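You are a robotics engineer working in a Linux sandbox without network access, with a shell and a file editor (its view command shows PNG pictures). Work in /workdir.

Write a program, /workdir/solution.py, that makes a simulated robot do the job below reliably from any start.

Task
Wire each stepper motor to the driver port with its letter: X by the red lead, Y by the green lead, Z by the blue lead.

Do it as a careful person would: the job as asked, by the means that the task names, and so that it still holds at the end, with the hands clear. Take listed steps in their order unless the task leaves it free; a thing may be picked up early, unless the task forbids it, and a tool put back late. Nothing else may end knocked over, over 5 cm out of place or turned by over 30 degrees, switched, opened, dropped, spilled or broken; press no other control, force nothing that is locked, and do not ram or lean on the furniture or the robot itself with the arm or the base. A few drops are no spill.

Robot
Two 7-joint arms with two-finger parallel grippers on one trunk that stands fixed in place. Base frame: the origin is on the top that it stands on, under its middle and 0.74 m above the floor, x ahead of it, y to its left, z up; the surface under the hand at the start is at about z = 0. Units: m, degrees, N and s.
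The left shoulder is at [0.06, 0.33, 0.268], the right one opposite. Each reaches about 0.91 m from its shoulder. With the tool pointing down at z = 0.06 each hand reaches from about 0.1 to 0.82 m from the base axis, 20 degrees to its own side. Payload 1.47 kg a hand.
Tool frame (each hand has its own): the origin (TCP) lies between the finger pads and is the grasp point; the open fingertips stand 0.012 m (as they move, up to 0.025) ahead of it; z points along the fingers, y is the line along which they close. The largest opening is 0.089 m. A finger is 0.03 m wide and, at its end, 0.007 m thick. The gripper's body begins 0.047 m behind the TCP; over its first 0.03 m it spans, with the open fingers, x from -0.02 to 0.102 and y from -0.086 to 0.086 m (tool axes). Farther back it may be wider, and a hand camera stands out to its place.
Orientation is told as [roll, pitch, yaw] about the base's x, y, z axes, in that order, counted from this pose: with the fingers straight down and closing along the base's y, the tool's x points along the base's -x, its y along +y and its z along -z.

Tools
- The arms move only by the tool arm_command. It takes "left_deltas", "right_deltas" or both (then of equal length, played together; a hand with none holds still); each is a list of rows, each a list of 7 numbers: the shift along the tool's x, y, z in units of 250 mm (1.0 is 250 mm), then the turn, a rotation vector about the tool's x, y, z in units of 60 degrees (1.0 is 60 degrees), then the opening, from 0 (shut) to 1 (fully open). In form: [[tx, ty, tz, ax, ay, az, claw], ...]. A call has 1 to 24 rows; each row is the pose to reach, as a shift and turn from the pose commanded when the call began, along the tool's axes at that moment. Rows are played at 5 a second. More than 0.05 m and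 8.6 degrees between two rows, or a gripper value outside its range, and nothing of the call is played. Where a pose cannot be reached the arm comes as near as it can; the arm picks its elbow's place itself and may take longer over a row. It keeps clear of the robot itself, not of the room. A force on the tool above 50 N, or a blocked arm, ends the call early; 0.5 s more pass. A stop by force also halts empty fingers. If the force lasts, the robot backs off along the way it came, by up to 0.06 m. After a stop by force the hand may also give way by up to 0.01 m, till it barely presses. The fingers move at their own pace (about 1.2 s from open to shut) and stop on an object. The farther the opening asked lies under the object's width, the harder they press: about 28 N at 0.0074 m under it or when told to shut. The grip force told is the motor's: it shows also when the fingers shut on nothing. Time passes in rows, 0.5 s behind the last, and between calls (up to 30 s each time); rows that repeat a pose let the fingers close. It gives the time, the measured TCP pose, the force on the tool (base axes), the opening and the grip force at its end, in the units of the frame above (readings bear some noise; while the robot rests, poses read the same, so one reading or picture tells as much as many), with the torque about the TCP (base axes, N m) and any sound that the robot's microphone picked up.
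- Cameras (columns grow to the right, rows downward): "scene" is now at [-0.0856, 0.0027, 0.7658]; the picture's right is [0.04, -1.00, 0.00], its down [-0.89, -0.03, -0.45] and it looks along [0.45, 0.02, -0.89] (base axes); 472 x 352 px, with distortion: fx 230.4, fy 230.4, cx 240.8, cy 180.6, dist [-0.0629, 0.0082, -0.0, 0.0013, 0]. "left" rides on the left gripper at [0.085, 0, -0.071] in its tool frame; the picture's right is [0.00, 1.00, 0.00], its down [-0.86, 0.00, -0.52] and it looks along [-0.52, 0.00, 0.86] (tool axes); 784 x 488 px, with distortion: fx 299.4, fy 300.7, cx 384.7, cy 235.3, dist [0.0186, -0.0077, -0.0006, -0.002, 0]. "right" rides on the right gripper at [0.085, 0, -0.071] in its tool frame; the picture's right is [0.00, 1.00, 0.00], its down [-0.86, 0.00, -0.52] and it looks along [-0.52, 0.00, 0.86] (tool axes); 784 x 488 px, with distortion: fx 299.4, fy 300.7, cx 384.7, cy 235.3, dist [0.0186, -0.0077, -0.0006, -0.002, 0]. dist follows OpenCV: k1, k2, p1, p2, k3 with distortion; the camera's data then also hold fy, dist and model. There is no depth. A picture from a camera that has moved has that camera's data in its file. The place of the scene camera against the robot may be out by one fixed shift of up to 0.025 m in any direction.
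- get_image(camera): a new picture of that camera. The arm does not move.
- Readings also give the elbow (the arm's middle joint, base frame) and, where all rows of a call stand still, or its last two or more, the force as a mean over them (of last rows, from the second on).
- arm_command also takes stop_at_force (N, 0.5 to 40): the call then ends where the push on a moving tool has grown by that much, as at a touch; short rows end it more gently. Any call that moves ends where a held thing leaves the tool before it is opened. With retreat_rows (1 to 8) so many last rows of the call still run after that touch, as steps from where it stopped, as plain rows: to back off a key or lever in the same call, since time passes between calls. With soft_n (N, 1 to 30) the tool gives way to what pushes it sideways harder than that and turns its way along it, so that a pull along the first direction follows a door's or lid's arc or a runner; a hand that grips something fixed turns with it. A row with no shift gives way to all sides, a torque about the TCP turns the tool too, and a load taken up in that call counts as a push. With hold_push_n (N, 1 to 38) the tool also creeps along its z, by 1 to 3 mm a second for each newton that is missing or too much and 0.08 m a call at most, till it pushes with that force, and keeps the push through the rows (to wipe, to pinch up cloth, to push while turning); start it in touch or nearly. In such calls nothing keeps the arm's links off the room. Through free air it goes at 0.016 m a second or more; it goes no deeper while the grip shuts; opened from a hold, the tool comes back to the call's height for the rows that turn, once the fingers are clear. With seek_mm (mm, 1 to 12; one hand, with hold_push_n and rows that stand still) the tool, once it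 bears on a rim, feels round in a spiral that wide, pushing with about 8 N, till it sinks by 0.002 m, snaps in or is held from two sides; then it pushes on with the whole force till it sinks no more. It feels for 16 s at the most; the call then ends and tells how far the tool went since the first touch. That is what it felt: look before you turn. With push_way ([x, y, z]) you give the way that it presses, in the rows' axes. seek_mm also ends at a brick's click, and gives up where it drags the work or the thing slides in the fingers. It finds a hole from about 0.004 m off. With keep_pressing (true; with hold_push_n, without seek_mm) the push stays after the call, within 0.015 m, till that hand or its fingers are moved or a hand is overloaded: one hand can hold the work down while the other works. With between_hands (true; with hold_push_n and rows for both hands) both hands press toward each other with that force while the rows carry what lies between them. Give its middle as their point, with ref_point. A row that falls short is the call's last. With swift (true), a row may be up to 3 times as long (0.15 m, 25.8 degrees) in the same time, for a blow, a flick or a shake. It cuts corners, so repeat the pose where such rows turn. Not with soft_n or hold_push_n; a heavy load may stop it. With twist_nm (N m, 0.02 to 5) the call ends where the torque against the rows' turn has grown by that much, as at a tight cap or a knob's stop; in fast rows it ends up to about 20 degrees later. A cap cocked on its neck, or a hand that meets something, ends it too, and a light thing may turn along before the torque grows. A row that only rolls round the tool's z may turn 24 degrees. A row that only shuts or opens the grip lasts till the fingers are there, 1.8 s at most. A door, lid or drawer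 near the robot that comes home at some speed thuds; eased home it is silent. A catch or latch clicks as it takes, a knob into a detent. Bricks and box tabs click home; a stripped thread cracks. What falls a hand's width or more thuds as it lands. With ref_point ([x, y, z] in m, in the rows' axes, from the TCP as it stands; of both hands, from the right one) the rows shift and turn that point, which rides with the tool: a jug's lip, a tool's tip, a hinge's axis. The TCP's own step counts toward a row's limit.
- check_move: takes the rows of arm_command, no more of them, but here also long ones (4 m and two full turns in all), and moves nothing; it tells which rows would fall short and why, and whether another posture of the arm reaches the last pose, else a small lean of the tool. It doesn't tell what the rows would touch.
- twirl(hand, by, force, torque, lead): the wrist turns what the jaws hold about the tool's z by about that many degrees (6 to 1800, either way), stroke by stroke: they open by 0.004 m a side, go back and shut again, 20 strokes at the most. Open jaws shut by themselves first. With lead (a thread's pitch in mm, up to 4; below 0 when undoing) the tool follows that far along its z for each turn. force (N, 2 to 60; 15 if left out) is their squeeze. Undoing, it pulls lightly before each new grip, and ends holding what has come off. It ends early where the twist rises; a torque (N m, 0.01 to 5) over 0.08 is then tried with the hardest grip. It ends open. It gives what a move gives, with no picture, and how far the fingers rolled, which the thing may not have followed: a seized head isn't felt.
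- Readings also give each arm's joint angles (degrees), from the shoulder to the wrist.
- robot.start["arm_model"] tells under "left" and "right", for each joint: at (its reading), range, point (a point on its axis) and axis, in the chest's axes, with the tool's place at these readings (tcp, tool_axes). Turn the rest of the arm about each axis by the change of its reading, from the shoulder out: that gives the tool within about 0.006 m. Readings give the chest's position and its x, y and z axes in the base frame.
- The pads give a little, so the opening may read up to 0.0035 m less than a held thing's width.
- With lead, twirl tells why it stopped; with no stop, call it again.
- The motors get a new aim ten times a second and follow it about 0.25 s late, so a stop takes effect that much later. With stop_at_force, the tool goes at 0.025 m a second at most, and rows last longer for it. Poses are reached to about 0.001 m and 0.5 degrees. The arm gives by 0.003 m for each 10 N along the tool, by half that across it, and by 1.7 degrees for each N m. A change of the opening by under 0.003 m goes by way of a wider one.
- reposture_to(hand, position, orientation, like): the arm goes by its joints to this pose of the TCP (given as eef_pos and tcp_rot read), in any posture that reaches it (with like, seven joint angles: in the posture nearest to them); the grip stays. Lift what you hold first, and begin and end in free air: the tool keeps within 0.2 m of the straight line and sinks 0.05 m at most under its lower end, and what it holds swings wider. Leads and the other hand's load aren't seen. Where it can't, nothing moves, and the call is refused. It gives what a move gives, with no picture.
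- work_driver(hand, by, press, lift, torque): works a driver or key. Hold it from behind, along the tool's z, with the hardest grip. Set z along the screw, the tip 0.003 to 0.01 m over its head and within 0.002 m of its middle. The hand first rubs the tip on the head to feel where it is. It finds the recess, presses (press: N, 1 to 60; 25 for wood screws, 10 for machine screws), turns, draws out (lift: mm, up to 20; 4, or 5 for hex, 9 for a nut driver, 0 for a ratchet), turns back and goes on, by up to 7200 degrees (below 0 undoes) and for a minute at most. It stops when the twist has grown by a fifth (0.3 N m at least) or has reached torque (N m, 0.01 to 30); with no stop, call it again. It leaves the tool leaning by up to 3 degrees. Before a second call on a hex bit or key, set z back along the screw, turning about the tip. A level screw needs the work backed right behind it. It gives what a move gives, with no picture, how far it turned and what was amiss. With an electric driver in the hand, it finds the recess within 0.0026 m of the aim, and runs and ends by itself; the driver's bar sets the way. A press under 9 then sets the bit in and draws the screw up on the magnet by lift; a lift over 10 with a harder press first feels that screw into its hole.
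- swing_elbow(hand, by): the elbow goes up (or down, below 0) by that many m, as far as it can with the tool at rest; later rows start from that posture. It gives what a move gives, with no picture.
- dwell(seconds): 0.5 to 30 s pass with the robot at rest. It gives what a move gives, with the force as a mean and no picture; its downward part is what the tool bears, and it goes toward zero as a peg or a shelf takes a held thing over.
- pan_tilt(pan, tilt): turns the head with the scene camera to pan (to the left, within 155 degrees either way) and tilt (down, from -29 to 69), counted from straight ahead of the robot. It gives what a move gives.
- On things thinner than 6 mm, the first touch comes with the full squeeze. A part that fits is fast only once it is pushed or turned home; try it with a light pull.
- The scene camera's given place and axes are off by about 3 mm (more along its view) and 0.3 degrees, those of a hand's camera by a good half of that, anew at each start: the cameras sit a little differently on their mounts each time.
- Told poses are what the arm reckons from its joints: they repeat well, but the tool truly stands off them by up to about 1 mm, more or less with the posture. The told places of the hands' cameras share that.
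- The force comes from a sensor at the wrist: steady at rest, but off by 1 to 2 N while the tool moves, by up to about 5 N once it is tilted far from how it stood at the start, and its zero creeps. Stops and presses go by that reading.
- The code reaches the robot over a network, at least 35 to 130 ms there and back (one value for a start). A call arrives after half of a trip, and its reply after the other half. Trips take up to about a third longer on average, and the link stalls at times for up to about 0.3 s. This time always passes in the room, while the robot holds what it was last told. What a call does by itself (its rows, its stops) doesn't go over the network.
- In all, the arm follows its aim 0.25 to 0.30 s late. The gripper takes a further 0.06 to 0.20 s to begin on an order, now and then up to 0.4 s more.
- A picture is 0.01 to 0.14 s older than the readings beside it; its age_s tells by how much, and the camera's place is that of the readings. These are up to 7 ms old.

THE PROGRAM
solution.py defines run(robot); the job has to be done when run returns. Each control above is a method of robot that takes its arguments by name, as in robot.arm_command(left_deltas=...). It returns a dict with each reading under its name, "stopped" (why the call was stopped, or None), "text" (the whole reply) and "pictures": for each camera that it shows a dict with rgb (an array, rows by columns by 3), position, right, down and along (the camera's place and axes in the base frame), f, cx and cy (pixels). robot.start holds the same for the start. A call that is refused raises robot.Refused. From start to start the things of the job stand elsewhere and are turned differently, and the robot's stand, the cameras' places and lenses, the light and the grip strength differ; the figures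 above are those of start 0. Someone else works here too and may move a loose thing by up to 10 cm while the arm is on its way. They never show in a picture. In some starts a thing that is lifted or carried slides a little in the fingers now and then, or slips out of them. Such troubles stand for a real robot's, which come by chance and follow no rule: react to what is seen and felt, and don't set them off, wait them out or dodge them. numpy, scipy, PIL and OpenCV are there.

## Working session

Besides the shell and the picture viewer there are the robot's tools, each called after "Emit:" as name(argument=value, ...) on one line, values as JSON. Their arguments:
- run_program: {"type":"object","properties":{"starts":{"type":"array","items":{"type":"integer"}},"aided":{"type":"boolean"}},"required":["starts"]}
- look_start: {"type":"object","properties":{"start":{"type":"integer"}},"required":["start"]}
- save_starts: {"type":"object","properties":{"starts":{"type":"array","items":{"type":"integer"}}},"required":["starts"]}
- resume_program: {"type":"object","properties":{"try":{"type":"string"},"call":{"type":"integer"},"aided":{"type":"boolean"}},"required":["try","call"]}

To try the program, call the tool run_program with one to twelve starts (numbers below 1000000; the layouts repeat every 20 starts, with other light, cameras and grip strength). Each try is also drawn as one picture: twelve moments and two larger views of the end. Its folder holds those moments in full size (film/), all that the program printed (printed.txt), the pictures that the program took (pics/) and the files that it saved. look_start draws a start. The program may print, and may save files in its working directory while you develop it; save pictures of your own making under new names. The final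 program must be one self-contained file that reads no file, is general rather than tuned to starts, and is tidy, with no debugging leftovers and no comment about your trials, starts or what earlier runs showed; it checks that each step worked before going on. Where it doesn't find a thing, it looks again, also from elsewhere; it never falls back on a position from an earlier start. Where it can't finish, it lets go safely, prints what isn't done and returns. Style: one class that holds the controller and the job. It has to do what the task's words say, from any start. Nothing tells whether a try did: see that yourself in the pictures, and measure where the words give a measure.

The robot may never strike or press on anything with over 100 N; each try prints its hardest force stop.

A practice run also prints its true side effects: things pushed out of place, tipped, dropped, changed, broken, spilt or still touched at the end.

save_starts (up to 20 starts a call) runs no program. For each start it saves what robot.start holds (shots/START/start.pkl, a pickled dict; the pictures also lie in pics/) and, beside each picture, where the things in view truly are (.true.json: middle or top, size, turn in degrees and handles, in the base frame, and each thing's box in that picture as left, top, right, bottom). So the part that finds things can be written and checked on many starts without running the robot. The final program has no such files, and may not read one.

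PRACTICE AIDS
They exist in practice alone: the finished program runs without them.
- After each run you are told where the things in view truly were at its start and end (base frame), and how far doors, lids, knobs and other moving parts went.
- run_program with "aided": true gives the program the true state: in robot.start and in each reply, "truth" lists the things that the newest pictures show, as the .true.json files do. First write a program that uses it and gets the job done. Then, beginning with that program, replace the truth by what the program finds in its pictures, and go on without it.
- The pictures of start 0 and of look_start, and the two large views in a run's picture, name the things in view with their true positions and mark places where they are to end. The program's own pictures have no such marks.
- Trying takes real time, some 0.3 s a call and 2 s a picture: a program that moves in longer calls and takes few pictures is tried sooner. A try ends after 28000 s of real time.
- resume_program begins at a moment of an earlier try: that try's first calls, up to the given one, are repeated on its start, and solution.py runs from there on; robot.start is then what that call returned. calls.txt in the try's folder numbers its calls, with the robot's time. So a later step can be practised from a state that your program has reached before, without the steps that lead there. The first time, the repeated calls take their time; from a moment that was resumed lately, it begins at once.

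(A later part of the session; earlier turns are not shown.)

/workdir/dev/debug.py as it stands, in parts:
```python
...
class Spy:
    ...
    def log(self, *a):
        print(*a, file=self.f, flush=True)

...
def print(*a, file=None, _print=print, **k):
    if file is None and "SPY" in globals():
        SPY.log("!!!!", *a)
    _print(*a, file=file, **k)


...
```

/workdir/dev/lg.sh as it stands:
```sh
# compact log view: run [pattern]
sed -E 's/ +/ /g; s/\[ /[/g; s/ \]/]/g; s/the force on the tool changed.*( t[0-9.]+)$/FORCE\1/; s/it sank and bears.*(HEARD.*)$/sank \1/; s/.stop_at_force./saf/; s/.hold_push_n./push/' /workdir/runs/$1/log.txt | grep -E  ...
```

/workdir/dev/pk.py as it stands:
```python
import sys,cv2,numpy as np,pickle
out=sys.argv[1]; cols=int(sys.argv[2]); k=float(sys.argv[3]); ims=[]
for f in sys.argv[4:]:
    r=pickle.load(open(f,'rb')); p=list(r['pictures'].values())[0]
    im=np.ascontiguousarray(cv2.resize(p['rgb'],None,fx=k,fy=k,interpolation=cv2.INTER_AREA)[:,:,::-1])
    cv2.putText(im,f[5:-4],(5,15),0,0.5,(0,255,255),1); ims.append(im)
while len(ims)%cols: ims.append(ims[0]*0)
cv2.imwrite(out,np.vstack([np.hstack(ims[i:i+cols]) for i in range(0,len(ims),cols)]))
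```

View /workdir/view/a.png

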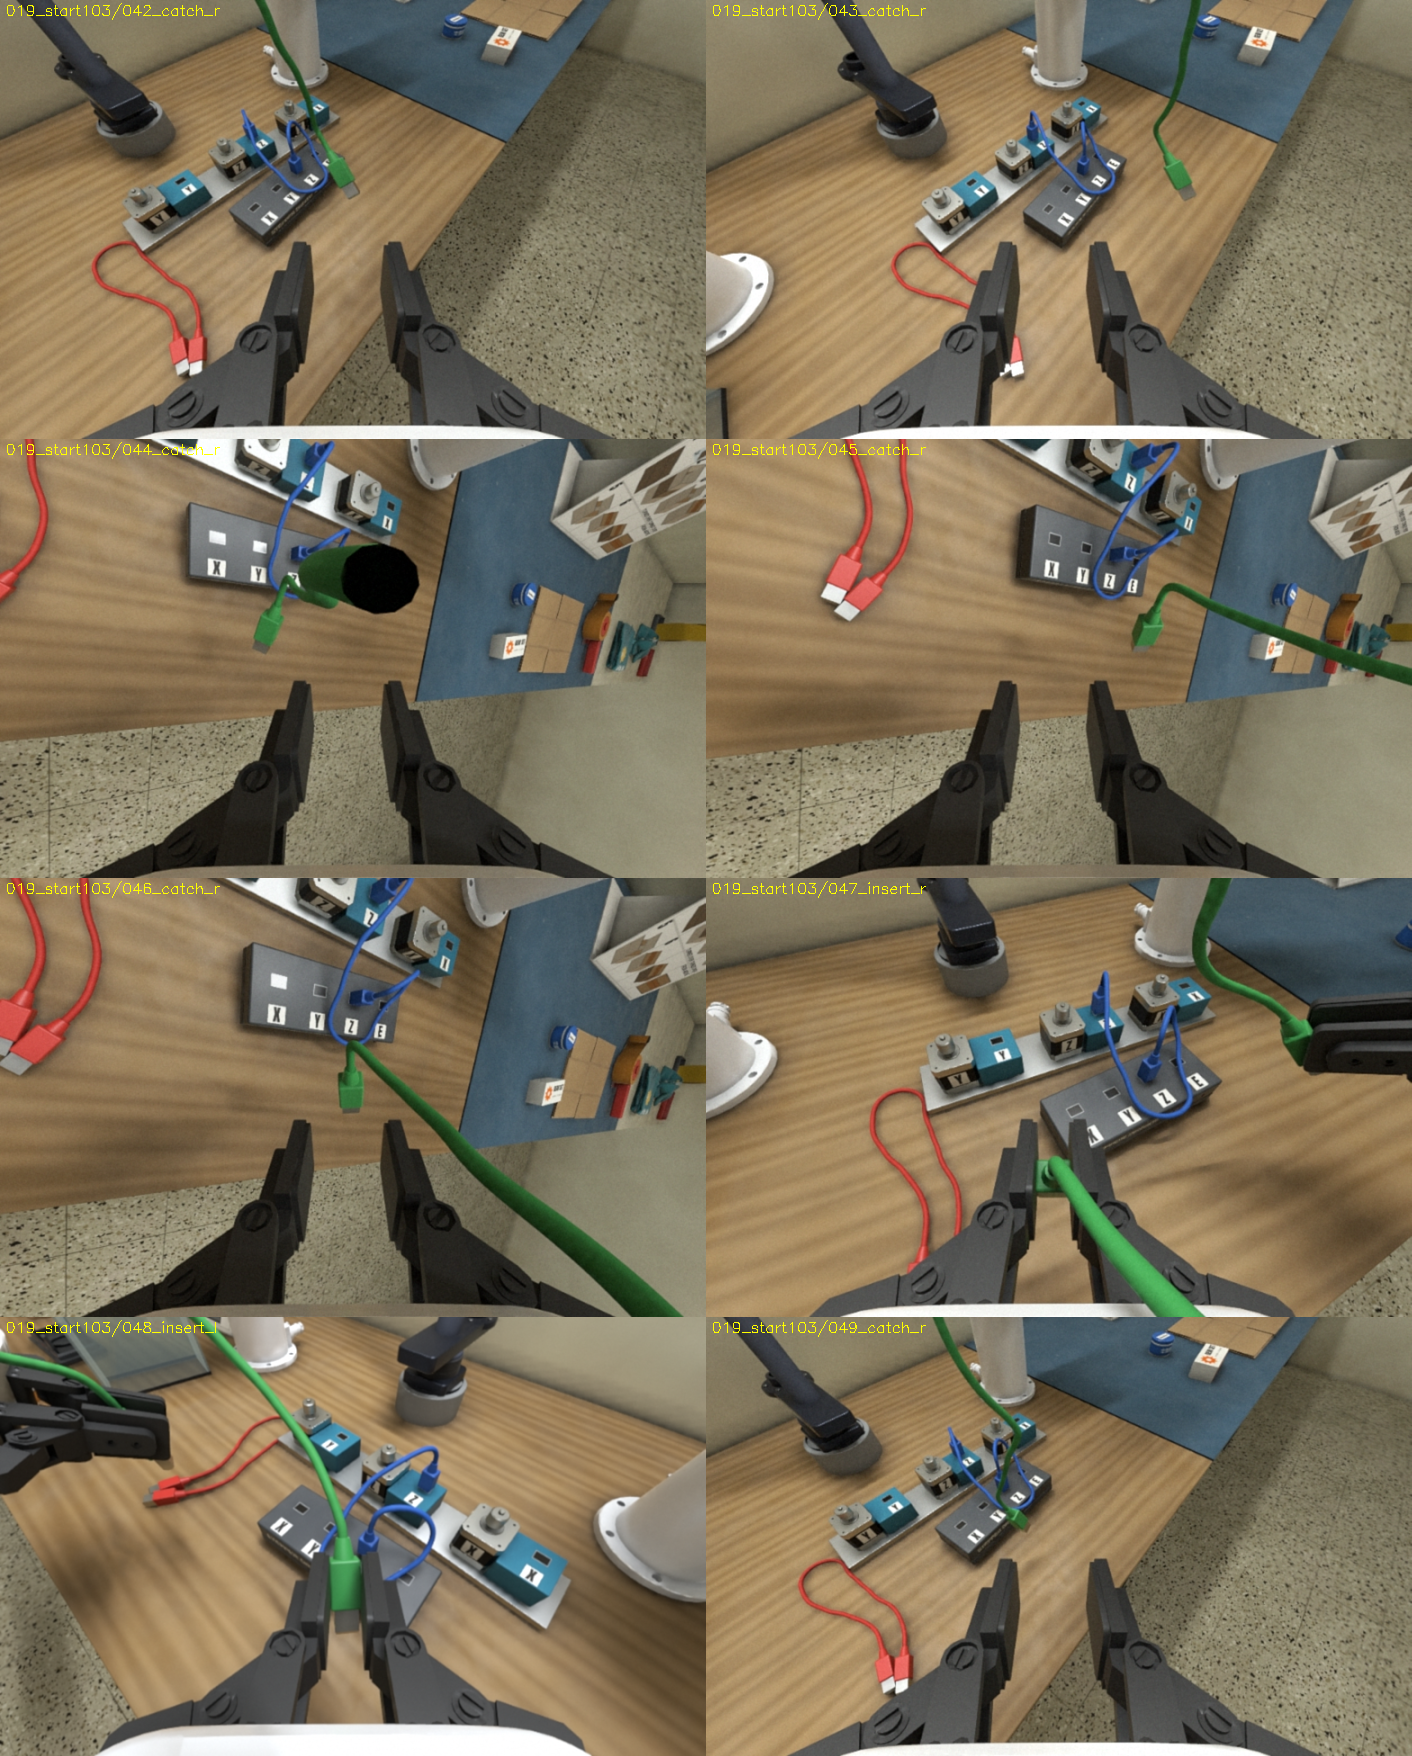

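View /workdir/runs/019_start103/film.png

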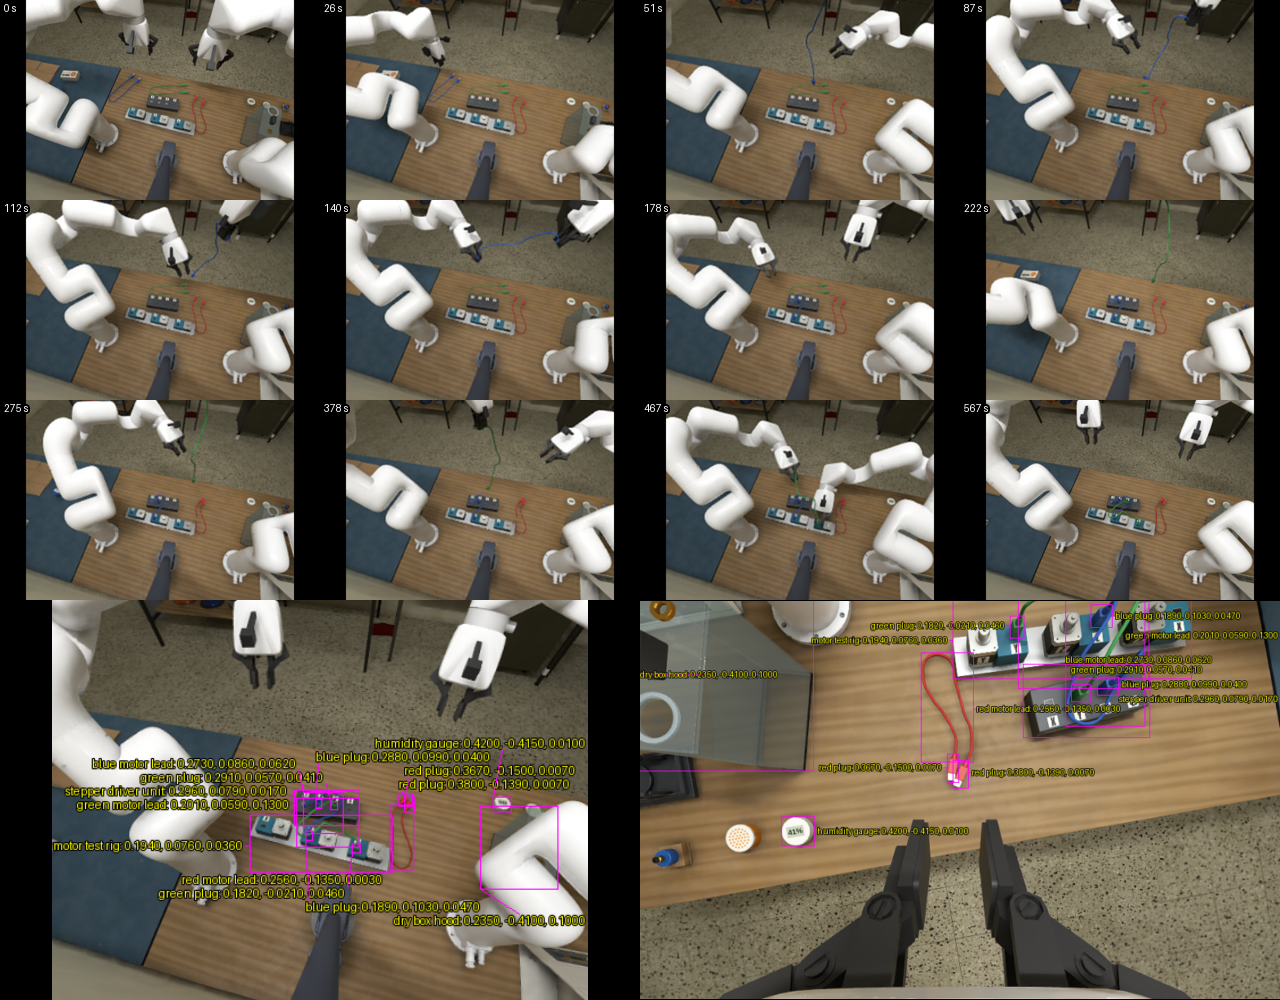

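```bash
cd /workdir; for r in runs/018_*; do b=$(basename $r); echo "== $b"; sh dev/lg.sh $b 'push_home.*push|!!!!|held ' 200 | sed -E 's/ j\[[^]]*\]//; s/insert>push_home//' | uniq | head -24; done 2>&1 | cut -c1-150 | head -260
```

```text
== 018_start100
 held right true-believed(tool mm) [0.3 0. -0.4] tilt 15 believed 14.7
 held left true-believed(tool mm) [12.4 -0.1 -8.3] tilt 6 believed 9.4
 held right true-believed(tool mm) [1.2 0. -0.8] tilt 15 believed 14.7
 held left true-believed(tool mm) [12.4 -0.1 -8.3] tilt 6 believed 9.4
!!!! Setback: a move was stopped.
 held right true-believed(tool mm) [0.6 -0.4 -0.8] tilt 15 believed 14.8
 held left true-believed(tool mm) [12.4 -0.7 -8.9] tilt 6 believed 9.3
 held right true-believed(tool mm) [0.6 -0.4 -0.8] tilt 15 believed 14.8
 held left true-believed(tool mm) [12.4 -0.7 -8.9] tilt 6 believed 9.3
!!!! Setback: a move was stopped.
 held left true-believed(tool mm) [-9.5 0.6 -27.4] tilt 35 believed 9.7
 held right true-believed(tool mm) [0.8 -0.7 -1.4] tilt 0 believed 0.3
 held left true-believed(tool mm) [-9.3 -0.2 -26.8] tilt 35 believed 9.7
 held right true-believed(tool mm) [0.8 -0.7 -1.4] tilt 0 believed 0.3
 held left true-believed(tool mm) [-9.9 -0.5 -27.4] tilt 35 believed 9.7
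 held right true-believed(tool mm) [1. -0.9 -2.3] tilt 1 believed 0.2
146  r [200.8 -28.5 67.4] [0 66 -1] F[-1.4 -1.7 15.8] g14.8 {push: 16} HEARD snap t146.4
 held left true-believed(tool mm) [-10. -0.5 -27.3] tilt 35 believed 9.7
 held left true-believed(tool mm) [-10.3 0.2 -26.7] tilt 35 believed 9.2
 held left true-believed(tool mm) [-9.4 0.2 -27.1] tilt 35 believed 9.2
 held left true-believed(tool mm) [-9.5 -0.6 -26.9] tilt 26 believed 0.4
164  l [297.3 56.7 72.5] [0 74 1] F[-0.7 2.3 14.8] g14.4 {push: 16} t162.7
165  l [306.5 60.5 62.7] [-4 75 -4] F[0.4 0.4 1.5] g14.4 {push: 16, 'seek_mm': 4} stopped in row 8 (left hand): it sank and bears again, or is held fr
!!!! Setback: the plug did not snap home.
== 018_start101
 held left true-believed(tool mm) [0.1 -0.2 -0.6] tilt 15 believed 14.7
 held right true-believed(tool mm) [1.2 -0.1 0.8] tilt 0 believed 0.1
 held left true-believed(tool mm) [0.1 -0.2 -0.6] tilt 15 believed 14.7
 held right true-believed(tool mm) [1.2 -0.1 0.8] tilt 0 believed 0.1
 held left true-believed(tool mm) [0.5 -0.5 -0.4] tilt 15 believed 14.7
 held right true-believed(tool mm) [0.2 0.5 0.8] tilt 0 believed 0.2
82  r [205.1 82.5 68.1] [1 66 1] F[0.8 -2.5 15.7] g15.2 {push: 16} HEARD snap t79.7
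 held left true-believed(tool mm) [0.5 -0.5 -0.4] tilt 15 believed 14.7
 held left true-believed(tool mm) [0.5 0. -0.7] tilt 16 believed 15.1
 held left true-believed(tool mm) [0.3 -0.3 0.2] tilt 1 believed 0.1
100  l [301.2 63.3 56.] [-2 80 -6] F[3. 3.3 15.7] g14.8 {push: 16} HEARD snap t96.9
 held right true-believed(tool mm) [-0.2 -0.2 -0.5] tilt 16 believed 15.4
 held left true-believed(tool mm) [0.6 -0.3 -2.9] tilt 1 believed 0.4
 held right true-believed(tool mm) [-0.2 -0.2 -0.5] tilt 16 believed 15.4
 held left true-believed(tool mm) [0.6 -0.3 -2.9] tilt 1 believed 0.4
 held right true-believed(tool mm) [-0.1 -0.2 -0.2] tilt 16 believed 15.4
 held left true-believed(tool mm) [0.5 0.3 -3.2] tilt 1 believed 0.3
189  l [202. -42.4 66.] [0 65 0] F[-0.7 2.7 14.6] g15.2 {push: 16} HEARD snap t179.2
 held right true-believed(tool mm) [-0.1 -0.2 -0.2] tilt 16 believed 15.4
 held right true-believed(tool mm) [0.4 0.3 -0.1] tilt 16 believed 15.0
 held right true-believed(tool mm) [-0.2 0.9 0.3] tilt 1 believed 0.3
!!!! Setback: the plug did not snap home.
!!!! Setback: a pose is out of reach.
== 018_start102
30 pick l [422.3 305.9 155.4] [0 -10 -19] F[0.4 0.8 0.4] g0.0 stopped in row 7 (left hand): the held thing left the tool; the commanded pose is now th
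!!!! Setback: a plug slipped out of the fingers.
 held left true-believed(tool mm) [0.6 0. -0.] tilt 17 believed 14.5
 held right true-believed(tool mm) [1. -0.1 1.] tilt 0 believed 0.2
 held left true-believed(tool mm) [0.6 0. -0.] tilt 17 believed 14.5
 held right true-believed(tool mm) [1. -0.1 1.] tilt 0 believed 0.2
 held left true-believed(tool mm) [0.7 0.1 -0.1] tilt 17 believed 14.6
!!!! Setback: the motor's Z label is not where it was.
 held left true-believed(tool mm) [0.1 0.4 -1.2] tilt 26 believed 14.6
 held right true-believed(tool mm) [0.8 0.2 -0.4] tilt 1 believed 0.1
 held left true-believed(tool mm) [0.1 0.4 -1.2] tilt 26 believed 14.6
 held right true-believed(tool mm) [0.8 0.2 -0.4] tilt 1 believed 0.1
 held left true-believed(tool mm) [0.5 0. -0.8] tilt 26 believed 14.6
 held right true-believed(tool mm) [0.8 0.5 0.1] tilt 1 believed 0.3
168  r [203.7 103.1 67.] [0 65 -3] F[-0.6 -2.7 14.9] g14.7 {push: 16} HEARD snap t156.8
 held left true-believed(tool mm) [0.5 0.1 -0.7] tilt 26 believed 14.6
 held left true-believed(tool mm) [0.5 0.1 -0.2] tilt 27 believed 14.8
 held left true-believed(tool mm) [0.6 -0.2 -0.] tilt 12 believed 0.3
186  l [308.8 97.8 62.4] [-3 81 0] F[-5.4 -1. 14.9] g14.7 {push: 16} t173.5
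187  l [309.9 97.6 62.4] [3 78 7] F[-2.4 12.4 10.3] g15.0 {push: 16, 'seek_mm': 4} t190.5
!!!! Setback: the plug did not snap home.
 held left true-believed(tool mm) [1. 0.1 0.7] tilt 21 believed 14.8
 held left true-believed(tool mm) [1.4 -0.1 1.] tilt 6 believed 0.4
207  l [310.6 95. 60.1] [1 81 4] F[1.5 0.8 14.3] g14.7 {push: 16} t208.4
== 018_start103
 held left true-believed(tool mm) [0.4 -0.3 -0.4] tilt 19 believed 15.1
 held right true-believed(tool mm) [-1. 0.1 1.8] tilt 0 believed 0.2
 held left true-believed(tool mm) [0.7 0.3 0.3] tilt 19 believed 15.1
 held right true-believed(tool mm) [-1.9 0.1 2.2] tilt 0 believed 0.2
 held left true-believed(tool mm) [0. 0.3 0.3] tilt 19 believed 15.1
 held right true-believed(tool mm) [-1.6 0.4 1.5] tilt 0 believed 0.2
82  r [201.6 103.4 70.] [0 65 -3] F[0.5 -3.9 14.7] g14.8 {push: 16} HEARD snap t75.4
 held left true-believed(tool mm) [-0. 0.2 0.2] tilt 19 believed 15.1
 held left true-believed(tool mm) [0.5 -0.7 0.] tilt 19 believed 15.3
 held left true-believed(tool mm) [0.3 0.2 -0.2] tilt 3 believed 0.3
!!!! Setback: the driver's Z label is not where it was.
 held left true-believed(tool mm) [0.4 0.1 0.3] tilt 18 believed 14.8
 held left true-believed(tool mm) [-0.1 -0.2 -0.5] tilt 4 believed 0.3
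!!!! Setback: the driver's Z label is not where it was.
 held left true-believed(tool mm) [-0. 0. -0.8] tilt 18 believed 14.8
 held left true-believed(tool mm) [-0.3 0.1 0.1] tilt 4 believed 0.4
!!!! Setback: the driver's Z label is not where it was.
 held left true-believed(tool mm) [-0.4 -0.1 -0.4] tilt 18 believed 14.7
 held left true-believed(tool mm) [0.6 0.5 0.6] tilt 3 believed 0.2
!!!! Setback: the driver's Z label is not where it was.
 held left true-believed(tool mm) [-0.1 0.6 -0.2] tilt 21 believed 14.9
 held left true-believed(tool mm) [0.4 0.2 -0.3] tilt 6 believed 0.1
!!!! Setback: the driver's Z label is not where it was.
 held left true-believed(tool mm) [0.1 0.4 -0.4] tilt 21 believed 14.9
== 018_start104
 held right true-believed(tool mm) [-1.2 -0.1 0.4] tilt 23 believed 15.4
 held left true-believed(tool mm) [-0.8 0. -1.9] tilt 2 believed 0.3
 held right true-believed(tool mm) [-1.2 -0.1 0.4] tilt 23 believed 15.4
 held left true-believed(tool mm) [-0.8 0. -1.9] tilt 2 believed 0.3
 held right true-believed(tool mm) [-1. -0.1 0.3] tilt 23 believed 15.4
 held left true-believed(tool mm) [-0.4 0.2 -1.8] tilt 2 believed 0.1
86  l [197. 99.7 67.3] [0 65 -6] F[-3. 2.3 13.8] g14.8 {push: 16} HEARD snap t77.6
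 held right true-believed(tool mm) [-1.1 -0.1 0.4] tilt 23 believed 15.4
 held right true-believed(tool mm) [-1.3 0.2 0.5] tilt 22 believed 15.2
 held right true-believed(tool mm) [-1.4 0.6 1.] tilt 7 believed 0.2
!!!! Setback: the driver's Z label is not where it was.
!!!! Setback: a pose is out of reach.
== 018_start105
 held right true-believed(tool mm) [-1.1 -0.4 0.5] tilt 16 believed 15.4
 held left true-believed(tool mm) [2.5 -0.3 -1.2] tilt 1 believed 0.3
 held right true-believed(tool mm) [-1.1 -0.4 0.5] tilt 16 believed 15.4
 held left true-believed(tool mm) [2.5 -0.3 -1.2] tilt 1 believed 0.3
 held right true-believed(tool mm) [-0.8 -0.7 -0.3] tilt 16 believed 15.3
 held left true-believed(tool mm) [2.1 0.4 -0.9] tilt 0 believed 0.4
84  l [209.4 81.4 65.7] [0 65 1] F[3.5 1. 7.9] g15.2 {push: 16} HEARD snap t82.7
 held right true-believed(tool mm) [-0.7 -0.6 -0.3] tilt 16 believed 15.4
 held right true-believed(tool mm) [-0.6 0.1 1.1] tilt 16 believed 15.3
 held right true-believed(tool mm) [-1.1 -0.4 -0.2] tilt 16 believed 15.3
 held right true-believed(tool mm) [-1.3 0.1 0.9] tilt 0 believed 0.1
102  r [321.9 75.7 57.8] [2 81 -5] F[-1.6 -4.5 15.6] g14.8 {push: 16} HEARD snap t100.4
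!!!! Setback: a pose is out of reach.
== 018_start106
 held right true-believed(tool mm) [0.4 0.1 -0.1] tilt 15 believed 15.0
 held left true-believed(tool mm) [-0.1 0.3 -1.5] tilt 1 believed 0.3
 held right true-believed(tool mm) [0.4 0.1 -0.1] tilt 15 believed 15.0
 held left true-believed(tool mm) [-0.1 0.3 -1.5] tilt 1 believed 0.3
 held right true-believed(tool mm) [-0.3 0.3 -0.9] tilt 15 believed 14.9
 held left true-believed(tool mm) [0.5 0.4 -2.] tilt 1 believed 0.1
83  l [199.7 91.3 67.1] [0 66 -5] F[1.5 3.6 17.1] g15.1 {push: 16} HEARD snap t78.2
 held right true-believed(tool mm) [-0.3 0.2 -0.8] tilt 15 believed 14.9
 held right true-believed(tool mm) [0.2 0.3 -1.3] tilt 16 believed 15.0
!!!! Setback: a pose is out of reach.
 held right true-believed(tool mm) [0.3 0.4 -1.1] tilt 15 believed 14.8
!!!! Setback: a pose is out of reach.
 held right true-believed(tool mm) [-0.5 0.2 -0.5] tilt 16 believed 15.5
!!!! Setback: a pose is out of reach.
 held right true-believed(tool mm) [-0.1 0.5 -1.2] tilt 15 believed 14.8
!!!! Setback: a pose is out of reach.
 held right true-believed(tool mm) [0.2 -0.2 -1.3] tilt 16 believed 15.1
!!!! Setback: a pose is out of reach.
 held right true-believed(tool mm) [0.4 0.2 -0.3] tilt 15 believed 14.8
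!!!! Setback: a pose is out of reach.
== 018_start107
 held left true-believed(tool mm) [-2.4 -0.1 1.4] tilt 18 believed 15.0
 held right true-believed(tool mm) [-1.1 -0.4 -1.7] tilt 0 believed 0.3
 held left true-believed(tool mm) [-2.4 -0.1 1.4] tilt 18 believed 15.0
 held right true-believed(tool mm) [-1.1 -0.4 -1.7] tilt 0 believed 0.3
 held left true-believed(tool mm) [-2.6 0.3 1.3] tilt 18 believed 15.0
 held right true-believed(tool mm) [-0.3 -0.4 -1.5] tilt 0 believed 0.2
81  r [205.1 95.3 67.4] [0 66 0] F[0. -6.3 16.5] g15.2 {push: 16} HEARD snap t78.4
 held left true-believed(tool mm) [-2.5 0.3 1.3] tilt 18 believed 15.1
 held left true-believed(tool mm) [-2.9 -0.2 0.7] tilt 18 believed 14.9
 held left true-believed(tool mm) [-1.9 -0.5 0.9] tilt 3 believed 0.2
!!!! Setback: the driver's Z label is not where it was.
 held left true-believed(tool mm) [-2.6 0.1 0.9] tilt 18 believed 14.9
 held left true-believed(tool mm) [-2.9 -0.1 0.3] tilt 3 believed 0.1
!!!! Setback: the driver's Z label is not where it was.
 held left true-believed(tool mm) [-3.2 -0.2 0.3] tilt 18 believed 14.9
 held left true-believed(tool mm) [-2.8 0.2 1.1] tilt 18 believed 14.9
 held left true-believed(tool mm) [-2.5 -0.7 0.5] tilt 3 believed 0.1
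!!!! Setback: the driver's Z label is not where it was.
 held left true-believed(tool mm) [-2.8 0.2 -0.4] tilt 20 believed 14.9
 held left true-believed(tool mm) [-2.5 -0.5 -0.3] tilt 6 believed 0.1
!!!! Setback: the driver's Z label is not where it was.
 held left true-believed(tool mm) [-2.6 -0.1 0.6] tilt 20 believed 14.8
 held left true-believed(tool mm) [-2.3 -0.7 -0.2] tilt 6 believed 0.3
!!!! Setback: the driver's Z label is not where it was.
== 018_start108
!!!! Setback: the blue plug is not where it was expected.
 held left true-believed(tool mm) [-0.2 -0.5 -0.2] tilt 19 believed 14.8
 held right true-believed(tool mm) [-0.9 -0.4 0.3] tilt 0 believed 0.1
 held left true-believed(tool mm) [-0.2 -0.5 -0.2] tilt 19 believed 14.8
 held right true-believed(tool mm) [-0.9 -0.4 0.3] tilt 0 believed 0.1
 held left true-believed(tool mm) [-0.3 -0.7 -0.4] tilt 19 believed 14.8
 held right true-believed(tool mm) [-0.1 -0.4 -0.1] tilt 1 believed 0.3
!!!! Setback: the motor's Z label is not where it was.
 held left true-believed(tool mm) [0.2 -0.4 -0.6] tilt 19 believed 14.8
 held right true-believed(tool mm) [-0.3 -0.6 0.] tilt 1 believed 0.3
 held left true-believed(tool mm) [0.2 -0.4 -0.6] tilt 19 believed 14.8
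 held right true-believed(tool mm) [-0.3 -0.6 0.] tilt 1 believed 0.3
 held left true-believed(tool mm) [0.6 0.2 -0.1] tilt 19 believed 14.8
 held right true-believed(tool mm) [-9.2 0.8 27.] tilt 22 believed 0.6
!!!! Setback: the motor's Z label is not where it was.
 held left true-believed(tool mm) [-0.4 -0.4 -0.1] tilt 22 believed 15.0
 held right true-believed(tool mm) [-0.6 -0.3 -0.3] tilt 2 believed 0.1
 held left true-believed(tool mm) [-0.4 -0.4 -0.1] tilt 22 believed 15.0
 held right true-believed(tool mm) [-0.6 -0.3 -0.3] tilt 2 believed 0.1
 held left true-believed(tool mm) [-0.4 -0.5 -0.1] tilt 22 believed 15.0
 held right true-believed(tool mm) [-1. -0.4 0.5] tilt 2 believed 0.1
160  r [205. 74.2 68.6] [0 66 -2] F[-0.7 -4.5 17.7] g14.8 {push: 16} HEARD snap t151.1
 held left true-believed(tool mm) [-0.4 -0.5 -0.1] tilt 22 believed 15.0
 held left true-believed(tool mm) [-0.4 0.3 -0.2] tilt 22 believed 15.2
== 018_start109
!!!! Setback: the blue plug is not where it was expected.
 held left true-believed(tool mm) [0.9 0.2 -0.4] tilt 23 believed 14.9
 held right true-believed(tool mm) [2.4 0.9 -0.8] tilt 1 believed 0.5
 held left true-believed(tool mm) [0.9 0.2 -0.4] tilt 23 believed 14.9
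 held right true-believed(tool mm) [2.9 1.4 0.4] tilt 1 believed 0.5
 held left true-believed(tool mm) [0.5 0.1 -1.] tilt 23 believed 14.9
 held right true-believed(tool mm) [2.6 0.9 -1.7] tilt 0 believed 0.1
93  r [187.5 92.2 64.3] [0 66 3] F[-2.5 -5. 14.7] g15.3 {push: 16} HEARD snap t80.0
 held left true-believed(tool mm) [0.5 0. -1.] tilt 23 believed 14.9
 held left true-believed(tool mm) [0.7 -0.1 -0.6] tilt 23 believed 15.0
 held left true-believed(tool mm) [0.1 0.4 -0.5] tilt 8 believed 0.3
111  l [305.1 84. 56.9] [0 81 -2] F[-1.1 0.9 10.7] g15.0 {push: 16} HEARD snap t96.2
 held right true-believed(tool mm) [1.5 0.1 -0.6] tilt 20 believed 15.3
 held left true-believed(tool mm) [-0.1 -0.3 0.9] tilt 1 believed 0.2
 held right true-believed(tool mm) [1.5 0.1 -0.6] tilt 20 believed 15.3
 held left true-believed(tool mm) [-0.1 -0.3 0.9] tilt 1 believed 0.2
 held right true-believed(tool mm) [1.5 0.3 -0.1] tilt 20 believed 15.3
 held left true-believed(tool mm) [-0. 0.2 0.6] tilt 3 believed 0.2
200  l [194. -32.2 68.7] [1 66 3] F[2. 5.4 15.3] g15.0 {push: 16} HEARD snap t181.8
 held right true-believed(tool mm) [1.5 0.4 -0.2] tilt 20 believed 15.3
 held right true-believed(tool mm) [1.2 0.3 0.6] tilt 20 believed 15.1
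 held right true-believed(tool mm) [1.4 0.7 -0.4] tilt 5 believed 0.1
!!!! Setback: the plug did not snap home.
!!!! Setback: a pose is out of reach.
== 018_start110
 held left true-believed(tool mm) [-0.2 -0.5 -0.4] tilt 25 believed 15.2
 held right true-believed(tool mm) [-0.7 0. 0.6] tilt 2 believed 0.2
 held left true-believed(tool mm) [-1.1 -0.5 0.] tilt 25 believed 15.2
 held right true-believed(tool mm) [-0.7 0. 0.6] tilt 2 believed 0.2
 held left true-believed(tool mm) [-0.3 -0.2 -0.4] tilt 25 believed 15.2
 held right true-believed(tool mm) [-1.3 -0.1 0.2] tilt 1 believed 0.5
84  r [203.6 104.6 68.5] [0 66 -1] F[-0.8 -5.6 15.7] g14.8 {push: 16} HEARD snap t83.7
 held left true-believed(tool mm) [-0.4 -0.1 -0.4] tilt 25 believed 15.2
 held left true-believed(tool mm) [-1.2 -0.8 -0.3] tilt 25 believed 15.1
 held left true-believed(tool mm) [-1.4 -0.5 0.3] tilt 10 believed 0.1
!!!! Setback: the plug did not snap home.
 held left true-believed(tool mm) [-1.1 -0.3 0.3] tilt 25 believed 15.0
 held left true-believed(tool mm) [-1.1 -0.3 -0.3] tilt 10 believed 0.2
121  l [303.6 106.4 62.] [-2 81 3] F[0. 3.2 14.6] g14.8 {push: 16} t117.7
122  l [303.8 106.2 61.6] [5 81 11] F[0.9 0.2 0.1] g15.2 {push: 16, 'seek_mm': 4} stopped in row 8 (left hand): it sank and bears again, or is held fr
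!!!! Setback: the plug did not snap home.
 held left true-believed(tool mm) [-0.9 0. 0.3] tilt 23 believed 15.3
 held left true-believed(tool mm) [-1. 0.1 0.2] tilt 8 believed 0.2
!!!! Setback: the driver's Z label is not where it was.
 held left true-believed(tool mm) [-0.5 0. 0.6] tilt 23 believed 15.1
 held left true-believed(tool mm) [-0.3 0.5 0.] tilt 8 believed 0.3
!!!! Setback: the plug did not snap home.
 held left true-believed(tool mm) [-1. -0.3 0.] tilt 23 believed 15.0
 held left true-believed(tool mm) [-1.3 0.2 0.4] tilt 12 believed 0.2
== 018_start111
 held right true-believed(tool mm) [0.3 -0.2 -0.6] tilt 16 believed 15.2
 held left true-believed(tool mm) [-0.7 -0.4 0.9] tilt 1 believed 0.3
 held right true-believed(tool mm) [0.3 -0.2 -0.6] tilt 16 believed 15.2
 held left true-believed(tool mm) [-0.7 -0.4 0.9] tilt 1 believed 0.3
 held right true-believed(tool mm) [-0. -0.6 -0.7] tilt 16 believed 15.1
 held left true-believed(tool mm) [-0.8 0.1 0.8] tilt 1 believed 0.0
83  l [212.9 100.4 68.6] [0 66 -1] F[-0.2 3.9 14.4] g15.2 {push: 16} HEARD snap t85.2
 held right true-believed(tool mm) [0.3 0.2 -0.1] tilt 16 believed 15.2
 held right true-believed(tool mm) [0.4 0.4 0.6] tilt 16 believed 15.1
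!!!! Setback: a pose is out of reach.
 held right true-believed(tool mm) [-0.6 -0.1 -0.5] tilt 16 believed 15.1
!!!! Setback: a pose is out of reach.
```

```bash
cd /workdir; cat > dev/t23.py <<'E'
import re,glob,sys
for d in sorted(glob.glob(f'runs/{sys.argv[1]}_*')):
    print('==',d[5:])
    out=[]; first=False
    L=open(d+'/log.txt').read().split('\n')
    for i,l in enumerate(L):
        l=re.sub(r' +',' ',l).replace('[ ','[')
        m=re.match(r'(\d+) (\S+) (?:\S+ )?([lr]) \[([^\]]*)\] \[([^\]]*)\] F\[([^\]]*)\] g([\d.]+)',l)
        if m and m[2]=='pick>close_on>set_fingers': out.append(f'\n PICK {m[1]} {m[3]} {m[7]}')
        if m and m[2]=='catch>hang': hang=m[5].split()[1]; first=True
        if l.startswith(' true') and first:
            t=re.findall(r', (-?[\d.]+)\)',l); out.append(f'[hang p{hang} tilt {",".join(t)}]'); first=False
        if m and m[2]=='catch>close_on>set_fingers': out.append(f'C{m[1]}{m[3]}({m[5]}) g{m[7]}')
        if l.startswith('!!!!'): out.append('!'+l[14:].replace('the ','')[:26])
        if 'HEARD snap' in l: out.append('SNAP')
    print(' '.join(out))
E
python3 dev/t23.py 019
```

```text
== 019_start100

 PICK 33 l 15.2 [hang p45 tilt 34] C74r(113 74 56) g15.2 [hang p10 tilt 44] C125l(-3 33 43) g14.8 !plug did not snap home. !plug did not snap home. !plug did not snap home. SNAP !plug did not snap home. !plug did not snap home. !plug did not snap home. !plug did not snap home. !plug did not snap home. !plug did not snap home. !plug did not snap home. !plug did not snap home.
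== 019_start101

 PICK 33 l 15.2 [hang p45 tilt 14] C76r(18 63 -14) g14.8 [hang p10 tilt 58] C127l(-33 12 -14) g14.8 !plug did not snap home. !plug did not snap home. !plug did not snap home. !plug did not snap home. !plug did not snap home. !plug did not snap home. !plug did not snap home. !plug did not snap home.
== 019_start102

 PICK 34 l 15.0 [hang p45 tilt 7] C75r(-21 64 -63) g15.0 [hang p10 tilt 54] C123l(-30 15 -10) g14.7 !a plug sits badly in finge [hang p10 tilt 38] !blue plug is not where it  [hang p10 tilt 42] C187r(-39 29 -92) g15.0 SNAP !a plug sits badly in finge [hang p10 tilt 30] C278r(-57 50 -102) g15.0 SNAP SNAP 
 PICK 353 l 14.7 [hang p45 tilt 7] C392r(-22 64 -67) g15.0 [hang p10 tilt 52] C440l(-29 17 -11) g14.7 SNAP SNAP 
 PICK 517 l 14.7 [hang p45 tilt 6] C559r(-20 64 -68) g15.0 [hang p10 tilt 48] !red plug is not where it w [hang p10 tilt 55] C617l(-29 17 -12) g15.0 !a plug sits badly in finge [hang p10 tilt 48] !red plug is not where it w [hang p10 tilt 42] !red plug is not where it w [hang p10 tilt 42] C692r(-39 31 -105) g15.0 !a plug sits badly in finge [hang p10 tilt 28] C747r(-40 46 -103) g15.0 !a plug sits badly in finge !a plug slipped out of fing !a move was stopped.
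== 019_start103

 PICK 33 l 15.2 [hang p45 tilt 7] C74r(-19 63 -68) g14.8 [hang p10 tilt 47] !blue plug is not where it  [hang p10 tilt 54] C148l(-30 16 -10) g15.2 SNAP SNAP 
 PICK 218 r 15.2 [hang p45 tilt 8] C267l(-18 62 30) g15.2 !a plug slipped out of fing [hang p45 tilt 9] C315l(-22 64 24) g15.2 [hang p10 tilt 57] C364r(35 14 22) g15.2 !a plug sits badly in finge [hang p10 tilt 24] !green plug is not where it [hang p10 tilt 25] C429r(26 44 -19) g14.8 !a plug sits badly in finge [hang p10 tilt 28] C483l(-171 86 -119) g15.2 SNAP !plug did not snap home. SNAP !no red plug lies free. !no red plug lies free. !no red plug lies free. !no red plug lies free. !no red plug lies free. !no red plug lies free. !no red plug lies free. !no red plug lies free.
== 019_start104

 PICK 33 l 15.1 [hang p45 tilt 31] C74r(-53 49 -123) g15.1 [hang p10 tilt 51] C124l(-51 21 -4) g15.1 SNAP SNAP 
 PICK 195 r 15.1 [hang p45 tilt 7] C243l(19 63 69) g14.8 [hang p10 tilt 52] C291r(28 18 12) g15.1 SNAP !plug did not snap home. !plug did not snap home. !plug did not snap home. !plug did not snap home. SNAP 
 PICK 447 r 15.1 [hang p45 tilt 2] C490l(-1 64 53) g15.1 [hang p10 tilt 62] C543r(-40 9 -102) g12.8 !hanging plug would not sit [hang p10 tilt 62] C584r(-38 9 -104) g13.3 !hanging plug would not sit [hang p10 tilt 62] C624r(-40 9 -103) g13.3 !hanging plug would not sit [hang p10 tilt 62] C665r(-39 9 -103) g13.3 !hanging plug would not sit [hang p10 tilt 62] C707r(-39 9 -103) g13.3 !hanging plug would not sit [hang p10 tilt 62] C748r(-39 9 -103) g13.3 !hanging plug would not sit [hang p10 tilt 62] C791r(-39 9 -103) g13.3 !hanging plug would not sit [hang p10 tilt 62] C832r(-39 10 -103) g13.3 !hanging plug would not sit
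== 019_start105

 PICK 32 l 15.2 [hang p45 tilt 25] C76r(-49 56 -96) g15.2 [hang p10 tilt 65] C134l(-64 14 -21) g15.2 SNAP SNAP 
 PICK 211 r 15.2 [hang p45 tilt 7] C256l(-10 63 26) g14.8 [hang p10 tilt 67] C310r(77 21 15) g12.9 !hanging plug would not sit [hang p10 tilt 64] !green plug is not where it [hang p10 tilt 64] !green plug is not where it [hang p10 tilt 64] !green plug is not where it [hang p10 tilt 64] !green plug is not where it [hang p10 tilt 64] !green plug is not where it [hang p10 tilt 64] !green plug is not where it [hang p10 tilt 64] C551r(-19 27 -87) g15.2 !a plug slipped out of fing
== 019_start106

 PICK 39 l 15.1 [hang p45 tilt 18] C81r(-41 59 -93) g15.1 [hang p10 tilt 51] C130l(-34 17 -15) g14.9 SNAP SNAP 
 PICK 206 l 14.9 [hang p45 tilt 8] C251r(19 63 -27) g15.1 [hang p10 tilt 60] C305l(-42 8 -10) g15.6 !a plug sits badly in finge [hang p10 tilt 52] C358l(-39 17 -8) g14.9 SNAP !driver's Y label is not wh !driver's Y label is not wh !driver's Y label is not wh !driver's Y label is not wh !driver's Y label is not wh !driver's Y label is not wh !driver's Y label is not wh !driver's Y label is not wh
== 019_start107

 PICK 33 l 14.9 [hang p45 tilt 17] C76r(-41 60 -92) g15.2 [hang p10 tilt 52] C125l(-32 16 -14) g14.9 SNAP SNAP 
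 PICK 198 r 15.2 [hang p45 tilt 10] C244l(-15 62 22) g15.2 [hang p10 tilt 61] !green plug is not where it [hang p10 tilt 65] !green plug is not where it [hang p10 tilt 65] !green plug is not where it [hang p10 tilt 65] C400r(-25 24 -90) g15.2 !a plug sits badly in finge !a plug slipped out of fing [hang p10 tilt ] !green plug is not where it [hang p10 tilt ] !green plug is not where it [hang p10 tilt ] !green plug is not where it
== 019_start108

 PICK 38 l 14.8 [hang p45 tilt 6] C79r(-20 64 -65) g15.1 [hang p10 tilt 52] C127l(-29 16 -11) g15.1 SNAP SNAP 
 PICK 202 l 15.1 [hang p45 tilt 8] C242r(20 62 -24) g14.8 [hang p10 tilt 56] C291l(-46 13 5) g14.8 SNAP !plug did not snap home. !plug did not snap home. !plug did not snap home. !plug did not snap home. !plug did not snap home. !plug did not snap home. !plug did not snap home. !plug did not snap home.
== 019_start109

 PICK 32 l 15.3 [hang p45 tilt 6] C74r(-21 65 -65) g15.0 [hang p10 tilt 57] !blue plug is not where it  [hang p10 tilt 55] C133l(-32 11 -26) g15.0 !plug did not snap home. !plug did not snap home. !plug did not snap home. !plug did not snap home. !plug did not snap home. !plug did not snap home. !plug did not snap home.
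== 019_start110

 PICK 32 l 15.2 [hang p45 tilt 27] C76r(-49 54 -103) g15.2 [hang p10 tilt 48] C125l(-41 23 -4) g15.2 SNAP SNAP 
 PICK 196 r 15.2 [hang p45 tilt 7] C243l(20 63 65) g14.8 [hang p10 tilt 55] C293r(28 17 8) g15.2 SNAP !driver's Y label is not wh !driver's Y label is not wh !driver's Y label is not wh !driver's Y label is not wh !driver's Y label is not wh !driver's Y label is not wh !driver's Y label is not wh !driver's Y label is not wh
== 019_start111

 PICK 33 l 15.2 [hang p45 tilt 17] C77r(-38 60 -93) g15.2 [hang p10 tilt 66] C130l(-62 11 -22) g15.2 SNAP SNAP 
 PICK 210 l 14.7 [hang p45 tilt 6] C249r(-18 64 -65) g14.7 [hang p10 tilt 58] C297l(-31 13 -11) g15.2 SNAP SNAP 
 PICK 373 r 14.7 [hang p45 tilt 9] C419l(-20 62 32) g14.7 [hang p10 tilt 59] C468r(32 11 20) g14.7 !a plug sits badly in finge [hang p10 tilt 48] C524r(31 20 10) g15.2 !plug did not snap home. !plug did not snap home. !plug did not snap home. !plug did not snap home. !plug did not snap home. !plug did not snap home. !plug did not snap home.
```

```bash
cd /workdir; for s in 108 106 110 104 100 111; do sh dev/lg.sh 019_start$s 'PIC|!!!!' 100 | grep -B3 -m2 -E 'did not snap|label is not' | tr '\n' ';' | cut -c1-330; echo; done; sh dev/lg.sh 019_start108 . 190 | awk '$1>=325 && $1<=375 || $1=="!!!!" || $1=="held"' | grep -A45 '^33[0-9]' | sed -E 's/ j\[[^]]*\]//g' | head -60
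```

```text
319 insert>approach PIC 40 right;320 insert>approach PIC 41 left;324 insert PIC 42 left;!!!! Setback: the plug did not snap home.;337 insert>approach PIC 43 right;338 insert>approach PIC 44 left;341 insert PIC 45 left;!!!! Setback: the plug did not snap home.;

386 insert>approach PIC 47 right;387 insert>approach PIC 48 left;390 insert PIC 49 left;!!!! Setback: the driver's Y label is not where it was.;396 insert>approach PIC 50 right;397 insert>approach PIC 51 left;400 insert PIC 52 left;!!!! Setback: the driver's Y label is not where it was.;

322 insert>approach PIC 40 right;323 insert>approach PIC 41 left;327 insert PIC 42 left;!!!! Setback: the driver's Y label is not where it was.;332 insert>approach PIC 43 right;333 insert>approach PIC 44 left;336 insert PIC 45 left;!!!! Setback: the driver's Y label is not where it was.;

320 insert>approach PIC 40 right;321 insert>approach PIC 41 left;325 insert PIC 42 left;!!!! Setback: the plug did not snap home.;338 insert>approach PIC 43 right;339 insert>approach PIC 44 left;342 insert PIC 45 left;!!!! Setback: the plug did not snap home.;

136 insert>approach PIC 16 right;137 insert>approach PIC 17 left;140 insert PIC 18 right;!!!! Setback: the plug did not snap home.;151 insert>approach PIC 19 right;152 insert>approach PIC 20 left;155 insert PIC 21 right;!!!! Setback: the plug did not snap home.;

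535 insert>approach PIC 65 right;536 insert>approach PIC 66 left;539 insert PIC 67 left;!!!! Setback: the plug did not snap home.;552 insert>approach PIC 68 right;553 insert>approach PIC 69 left;556 insert PIC 70 left;!!!! Setback: the plug did not snap home.;

330 insert>push_home l [298.3 43.9 58.4] [-1 75 -2] F[2.9 -0.5 8.7] g14.8 s46 {push: 16, 'seek_mm': 4} t348.1
332 insert l [298.6 45.1 95.5] [0 75 -1] F[3.5 -0.1 0.5] g14.8 s46 t349.7
!!!! Setback: the plug did not snap home.
334 withdraw l [394. 44.6 161.4] [0 75 -1] F[3.2 -0.3 0.8] g14.8 s48 t351.6
336 insert>approach r [368.1 -125.4 149.5] [-1 65 -40] F[0. 0.4 0.7] g25.9 s49 | l [369.4 64.3 149.6] [0 65 25] F[3.5 -0.7 1.2] g14.8 s
337 insert>approach PIC 43 right
 held left true-believed(tool mm) [6.5 0.1 -5.2] tilt 0 believed 9.9
338 insert>approach PIC 44 left
 held left true-believed(tool mm) [6.5 0.1 -5.2] tilt 0 believed 9.9
340 insert l [298.4 43.9 116.9] [1 75 1] F[3.5 -0.1 1.1] g14.8 s45 t355.6
341 insert PIC 45 left
 held left true-believed(tool mm) [6.3 0.1 -4.6] tilt 10 believed 0.3
343 insert>push_home l [311.8 57. 83.8] [-1 75 -1] F[3.7 -1.5 2.8] g14.8 s45 {saf: 8} t358.1
345 insert>push_home l [311.4 58.4 75.9] [1 75 1] F[3.3 -1.3 2.2] g14.8 s45 {saf: 5} t359.6
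347 insert>push_home l [297.3 43.5 76.] [-1 75 -1] F[3.8 -0.2 1.] g14.8 s46 {saf: 8} t362.5
349 insert>push_home l [298.1 44.1 62.5] [-1 75 -1] F[5.9 0. 0.5] g14.8 s46 {saf: 5} stopped in row 9 (left hand): FORCE t365.0
350 insert>push_home l [298. 43.4 58.3] [1 75 1] F[5.5 4.1 14.1] g14.8 s46 {push: 16} t367.3
351 insert>push_home l [298. 45.5 56.8] [-9 76 -7] F[3.8 0.1 1.7] g14.8 s47 {push: 16, 'seek_mm': 4} stopped in row 8 (left hand): it sank and bears again, or is he
353 insert l [297.9 45. 97.1] [-9 76 -7] F[3.9 -0.3 0.8] g14.8 s46 t382.6
!!!! Setback: the plug did not snap home.
355 withdraw l [394.7 49.7 160.4] [-9 76 -7] F[3.5 -0.2 0.7] g14.8 s48 t384.6
357 insert>approach r [368. -126.5 150.] [-1 65 -40] F[0.1 0. 0.7] g25.9 s49 | l [369. 63.6 150.5] [0 65 25] F[3.5 -0.8 1.1] g14.8 s37 
358 insert>approach PIC 46 right
 held left true-believed(tool mm) [5.7 -0.3 -4.9] tilt 2 believed 10.1
359 insert>approach PIC 47 left
 held left true-believed(tool mm) [5.7 -0.3 -4.9] tilt 2 believed 10.1
361 insert l [298.9 44.9 116.1] [1 75 0] F[3.7 -0.2 1.] g14.8 s45 t388.5
362 insert PIC 48 left
 held left true-believed(tool mm) [6.1 0. -4.6] tilt 8 believed 0.2
364 insert>push_home l [312.1 33.2 83.7] [0 75 0] F[3.6 -0.1 0.8] g14.8 s46 {saf: 8} t391.0
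366 insert>push_home l [311.7 34.4 76.1] [0 75 0] F[3.4 0.1 1.1] g14.8 s46 {saf: 5} t392.5
368 insert>push_home l [299.1 44.2 75.3] [-1 75 -2] F[3.7 -0.5 1.] g14.8 s46 {saf: 8} t395.0
370 insert>push_home l [297.8 44. 61.6] [0 75 0] F[3.6 -0.5 1.] g14.8 s46 {saf: 5} stopped in row 8 (left hand): FORCE t397.6
371 insert>push_home l [297.6 43.8 58.] [0 75 0] F[3.1 3.7 14.6] g14.8 s46 {push: 16} t399.9
372 insert>push_home l [295. 46.3 55.6] [-5 73 -3] F[2.7 0.8 6.8] g14.8 s46 {push: 16, 'seek_mm': 4} t416.7
374 insert l [296.3 46.3 93.7] [-5 73 -3] F[3.7 -0.3 1.] g14.8 s45 t418.3
!!!! Setback: the plug did not snap home.
 held left true-believed(tool mm) [6.4 -0.1 -5.9] tilt 2 believed 10.0
 held left true-believed(tool mm) [6.3 0.8 -6.2] tilt 2 believed 10.0
 held left true-believed(tool mm) [6.3 -1.1 -4.6] tilt 8 believed 0.3
!!!! Setback: the plug did not snap home.
 held left true-believed(tool mm) [6.3 -0. -6.2] tilt 2 believed 10.0
 held left true-believed(tool mm) [6.3 -0. -6.2] tilt 2 believed 10.0
 held left true-believed(tool mm) [5.7 -0.2 -4.9] tilt 5 believed 0.2
!!!! Setback: the plug did not snap home.
 held left true-believed(tool mm) [5.6 -0.6 -6.5] tilt 7 believed 9.9
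 held left true-believed(tool mm) [5.6 -0.6 -6.5] tilt 7 believed 9.9
 held left true-believed(tool mm) [5.5 -0. -6.3] tilt 3 believed 0.1
!!!! Setback: the plug did not snap home.
 held left true-believed(tool mm) [4.9 -0.1 -6.] tilt 5 believed 10.0
 held left true-believed(tool mm) [5.9 -0.1 -6.4] tilt 5 believed 10.0
 held left true-believed(tool mm) [4.9 0. -5.8] tilt 4 believed 0.3
!!!! Setback: the plug did not snap home.
```

```bash
cd /workdir; python3 dev/pk.py view/a.png 3 0.7 runs/019_start108/04[0-2]*.pkl runs/019_start106/04[7-9]*.pkl runs/019_start110/04[0-2]*.pkl runs/019_start104/04[0-2]*.pkl runs/019_start111/06[5-7]*.pkl
```

```text
(no output)
```

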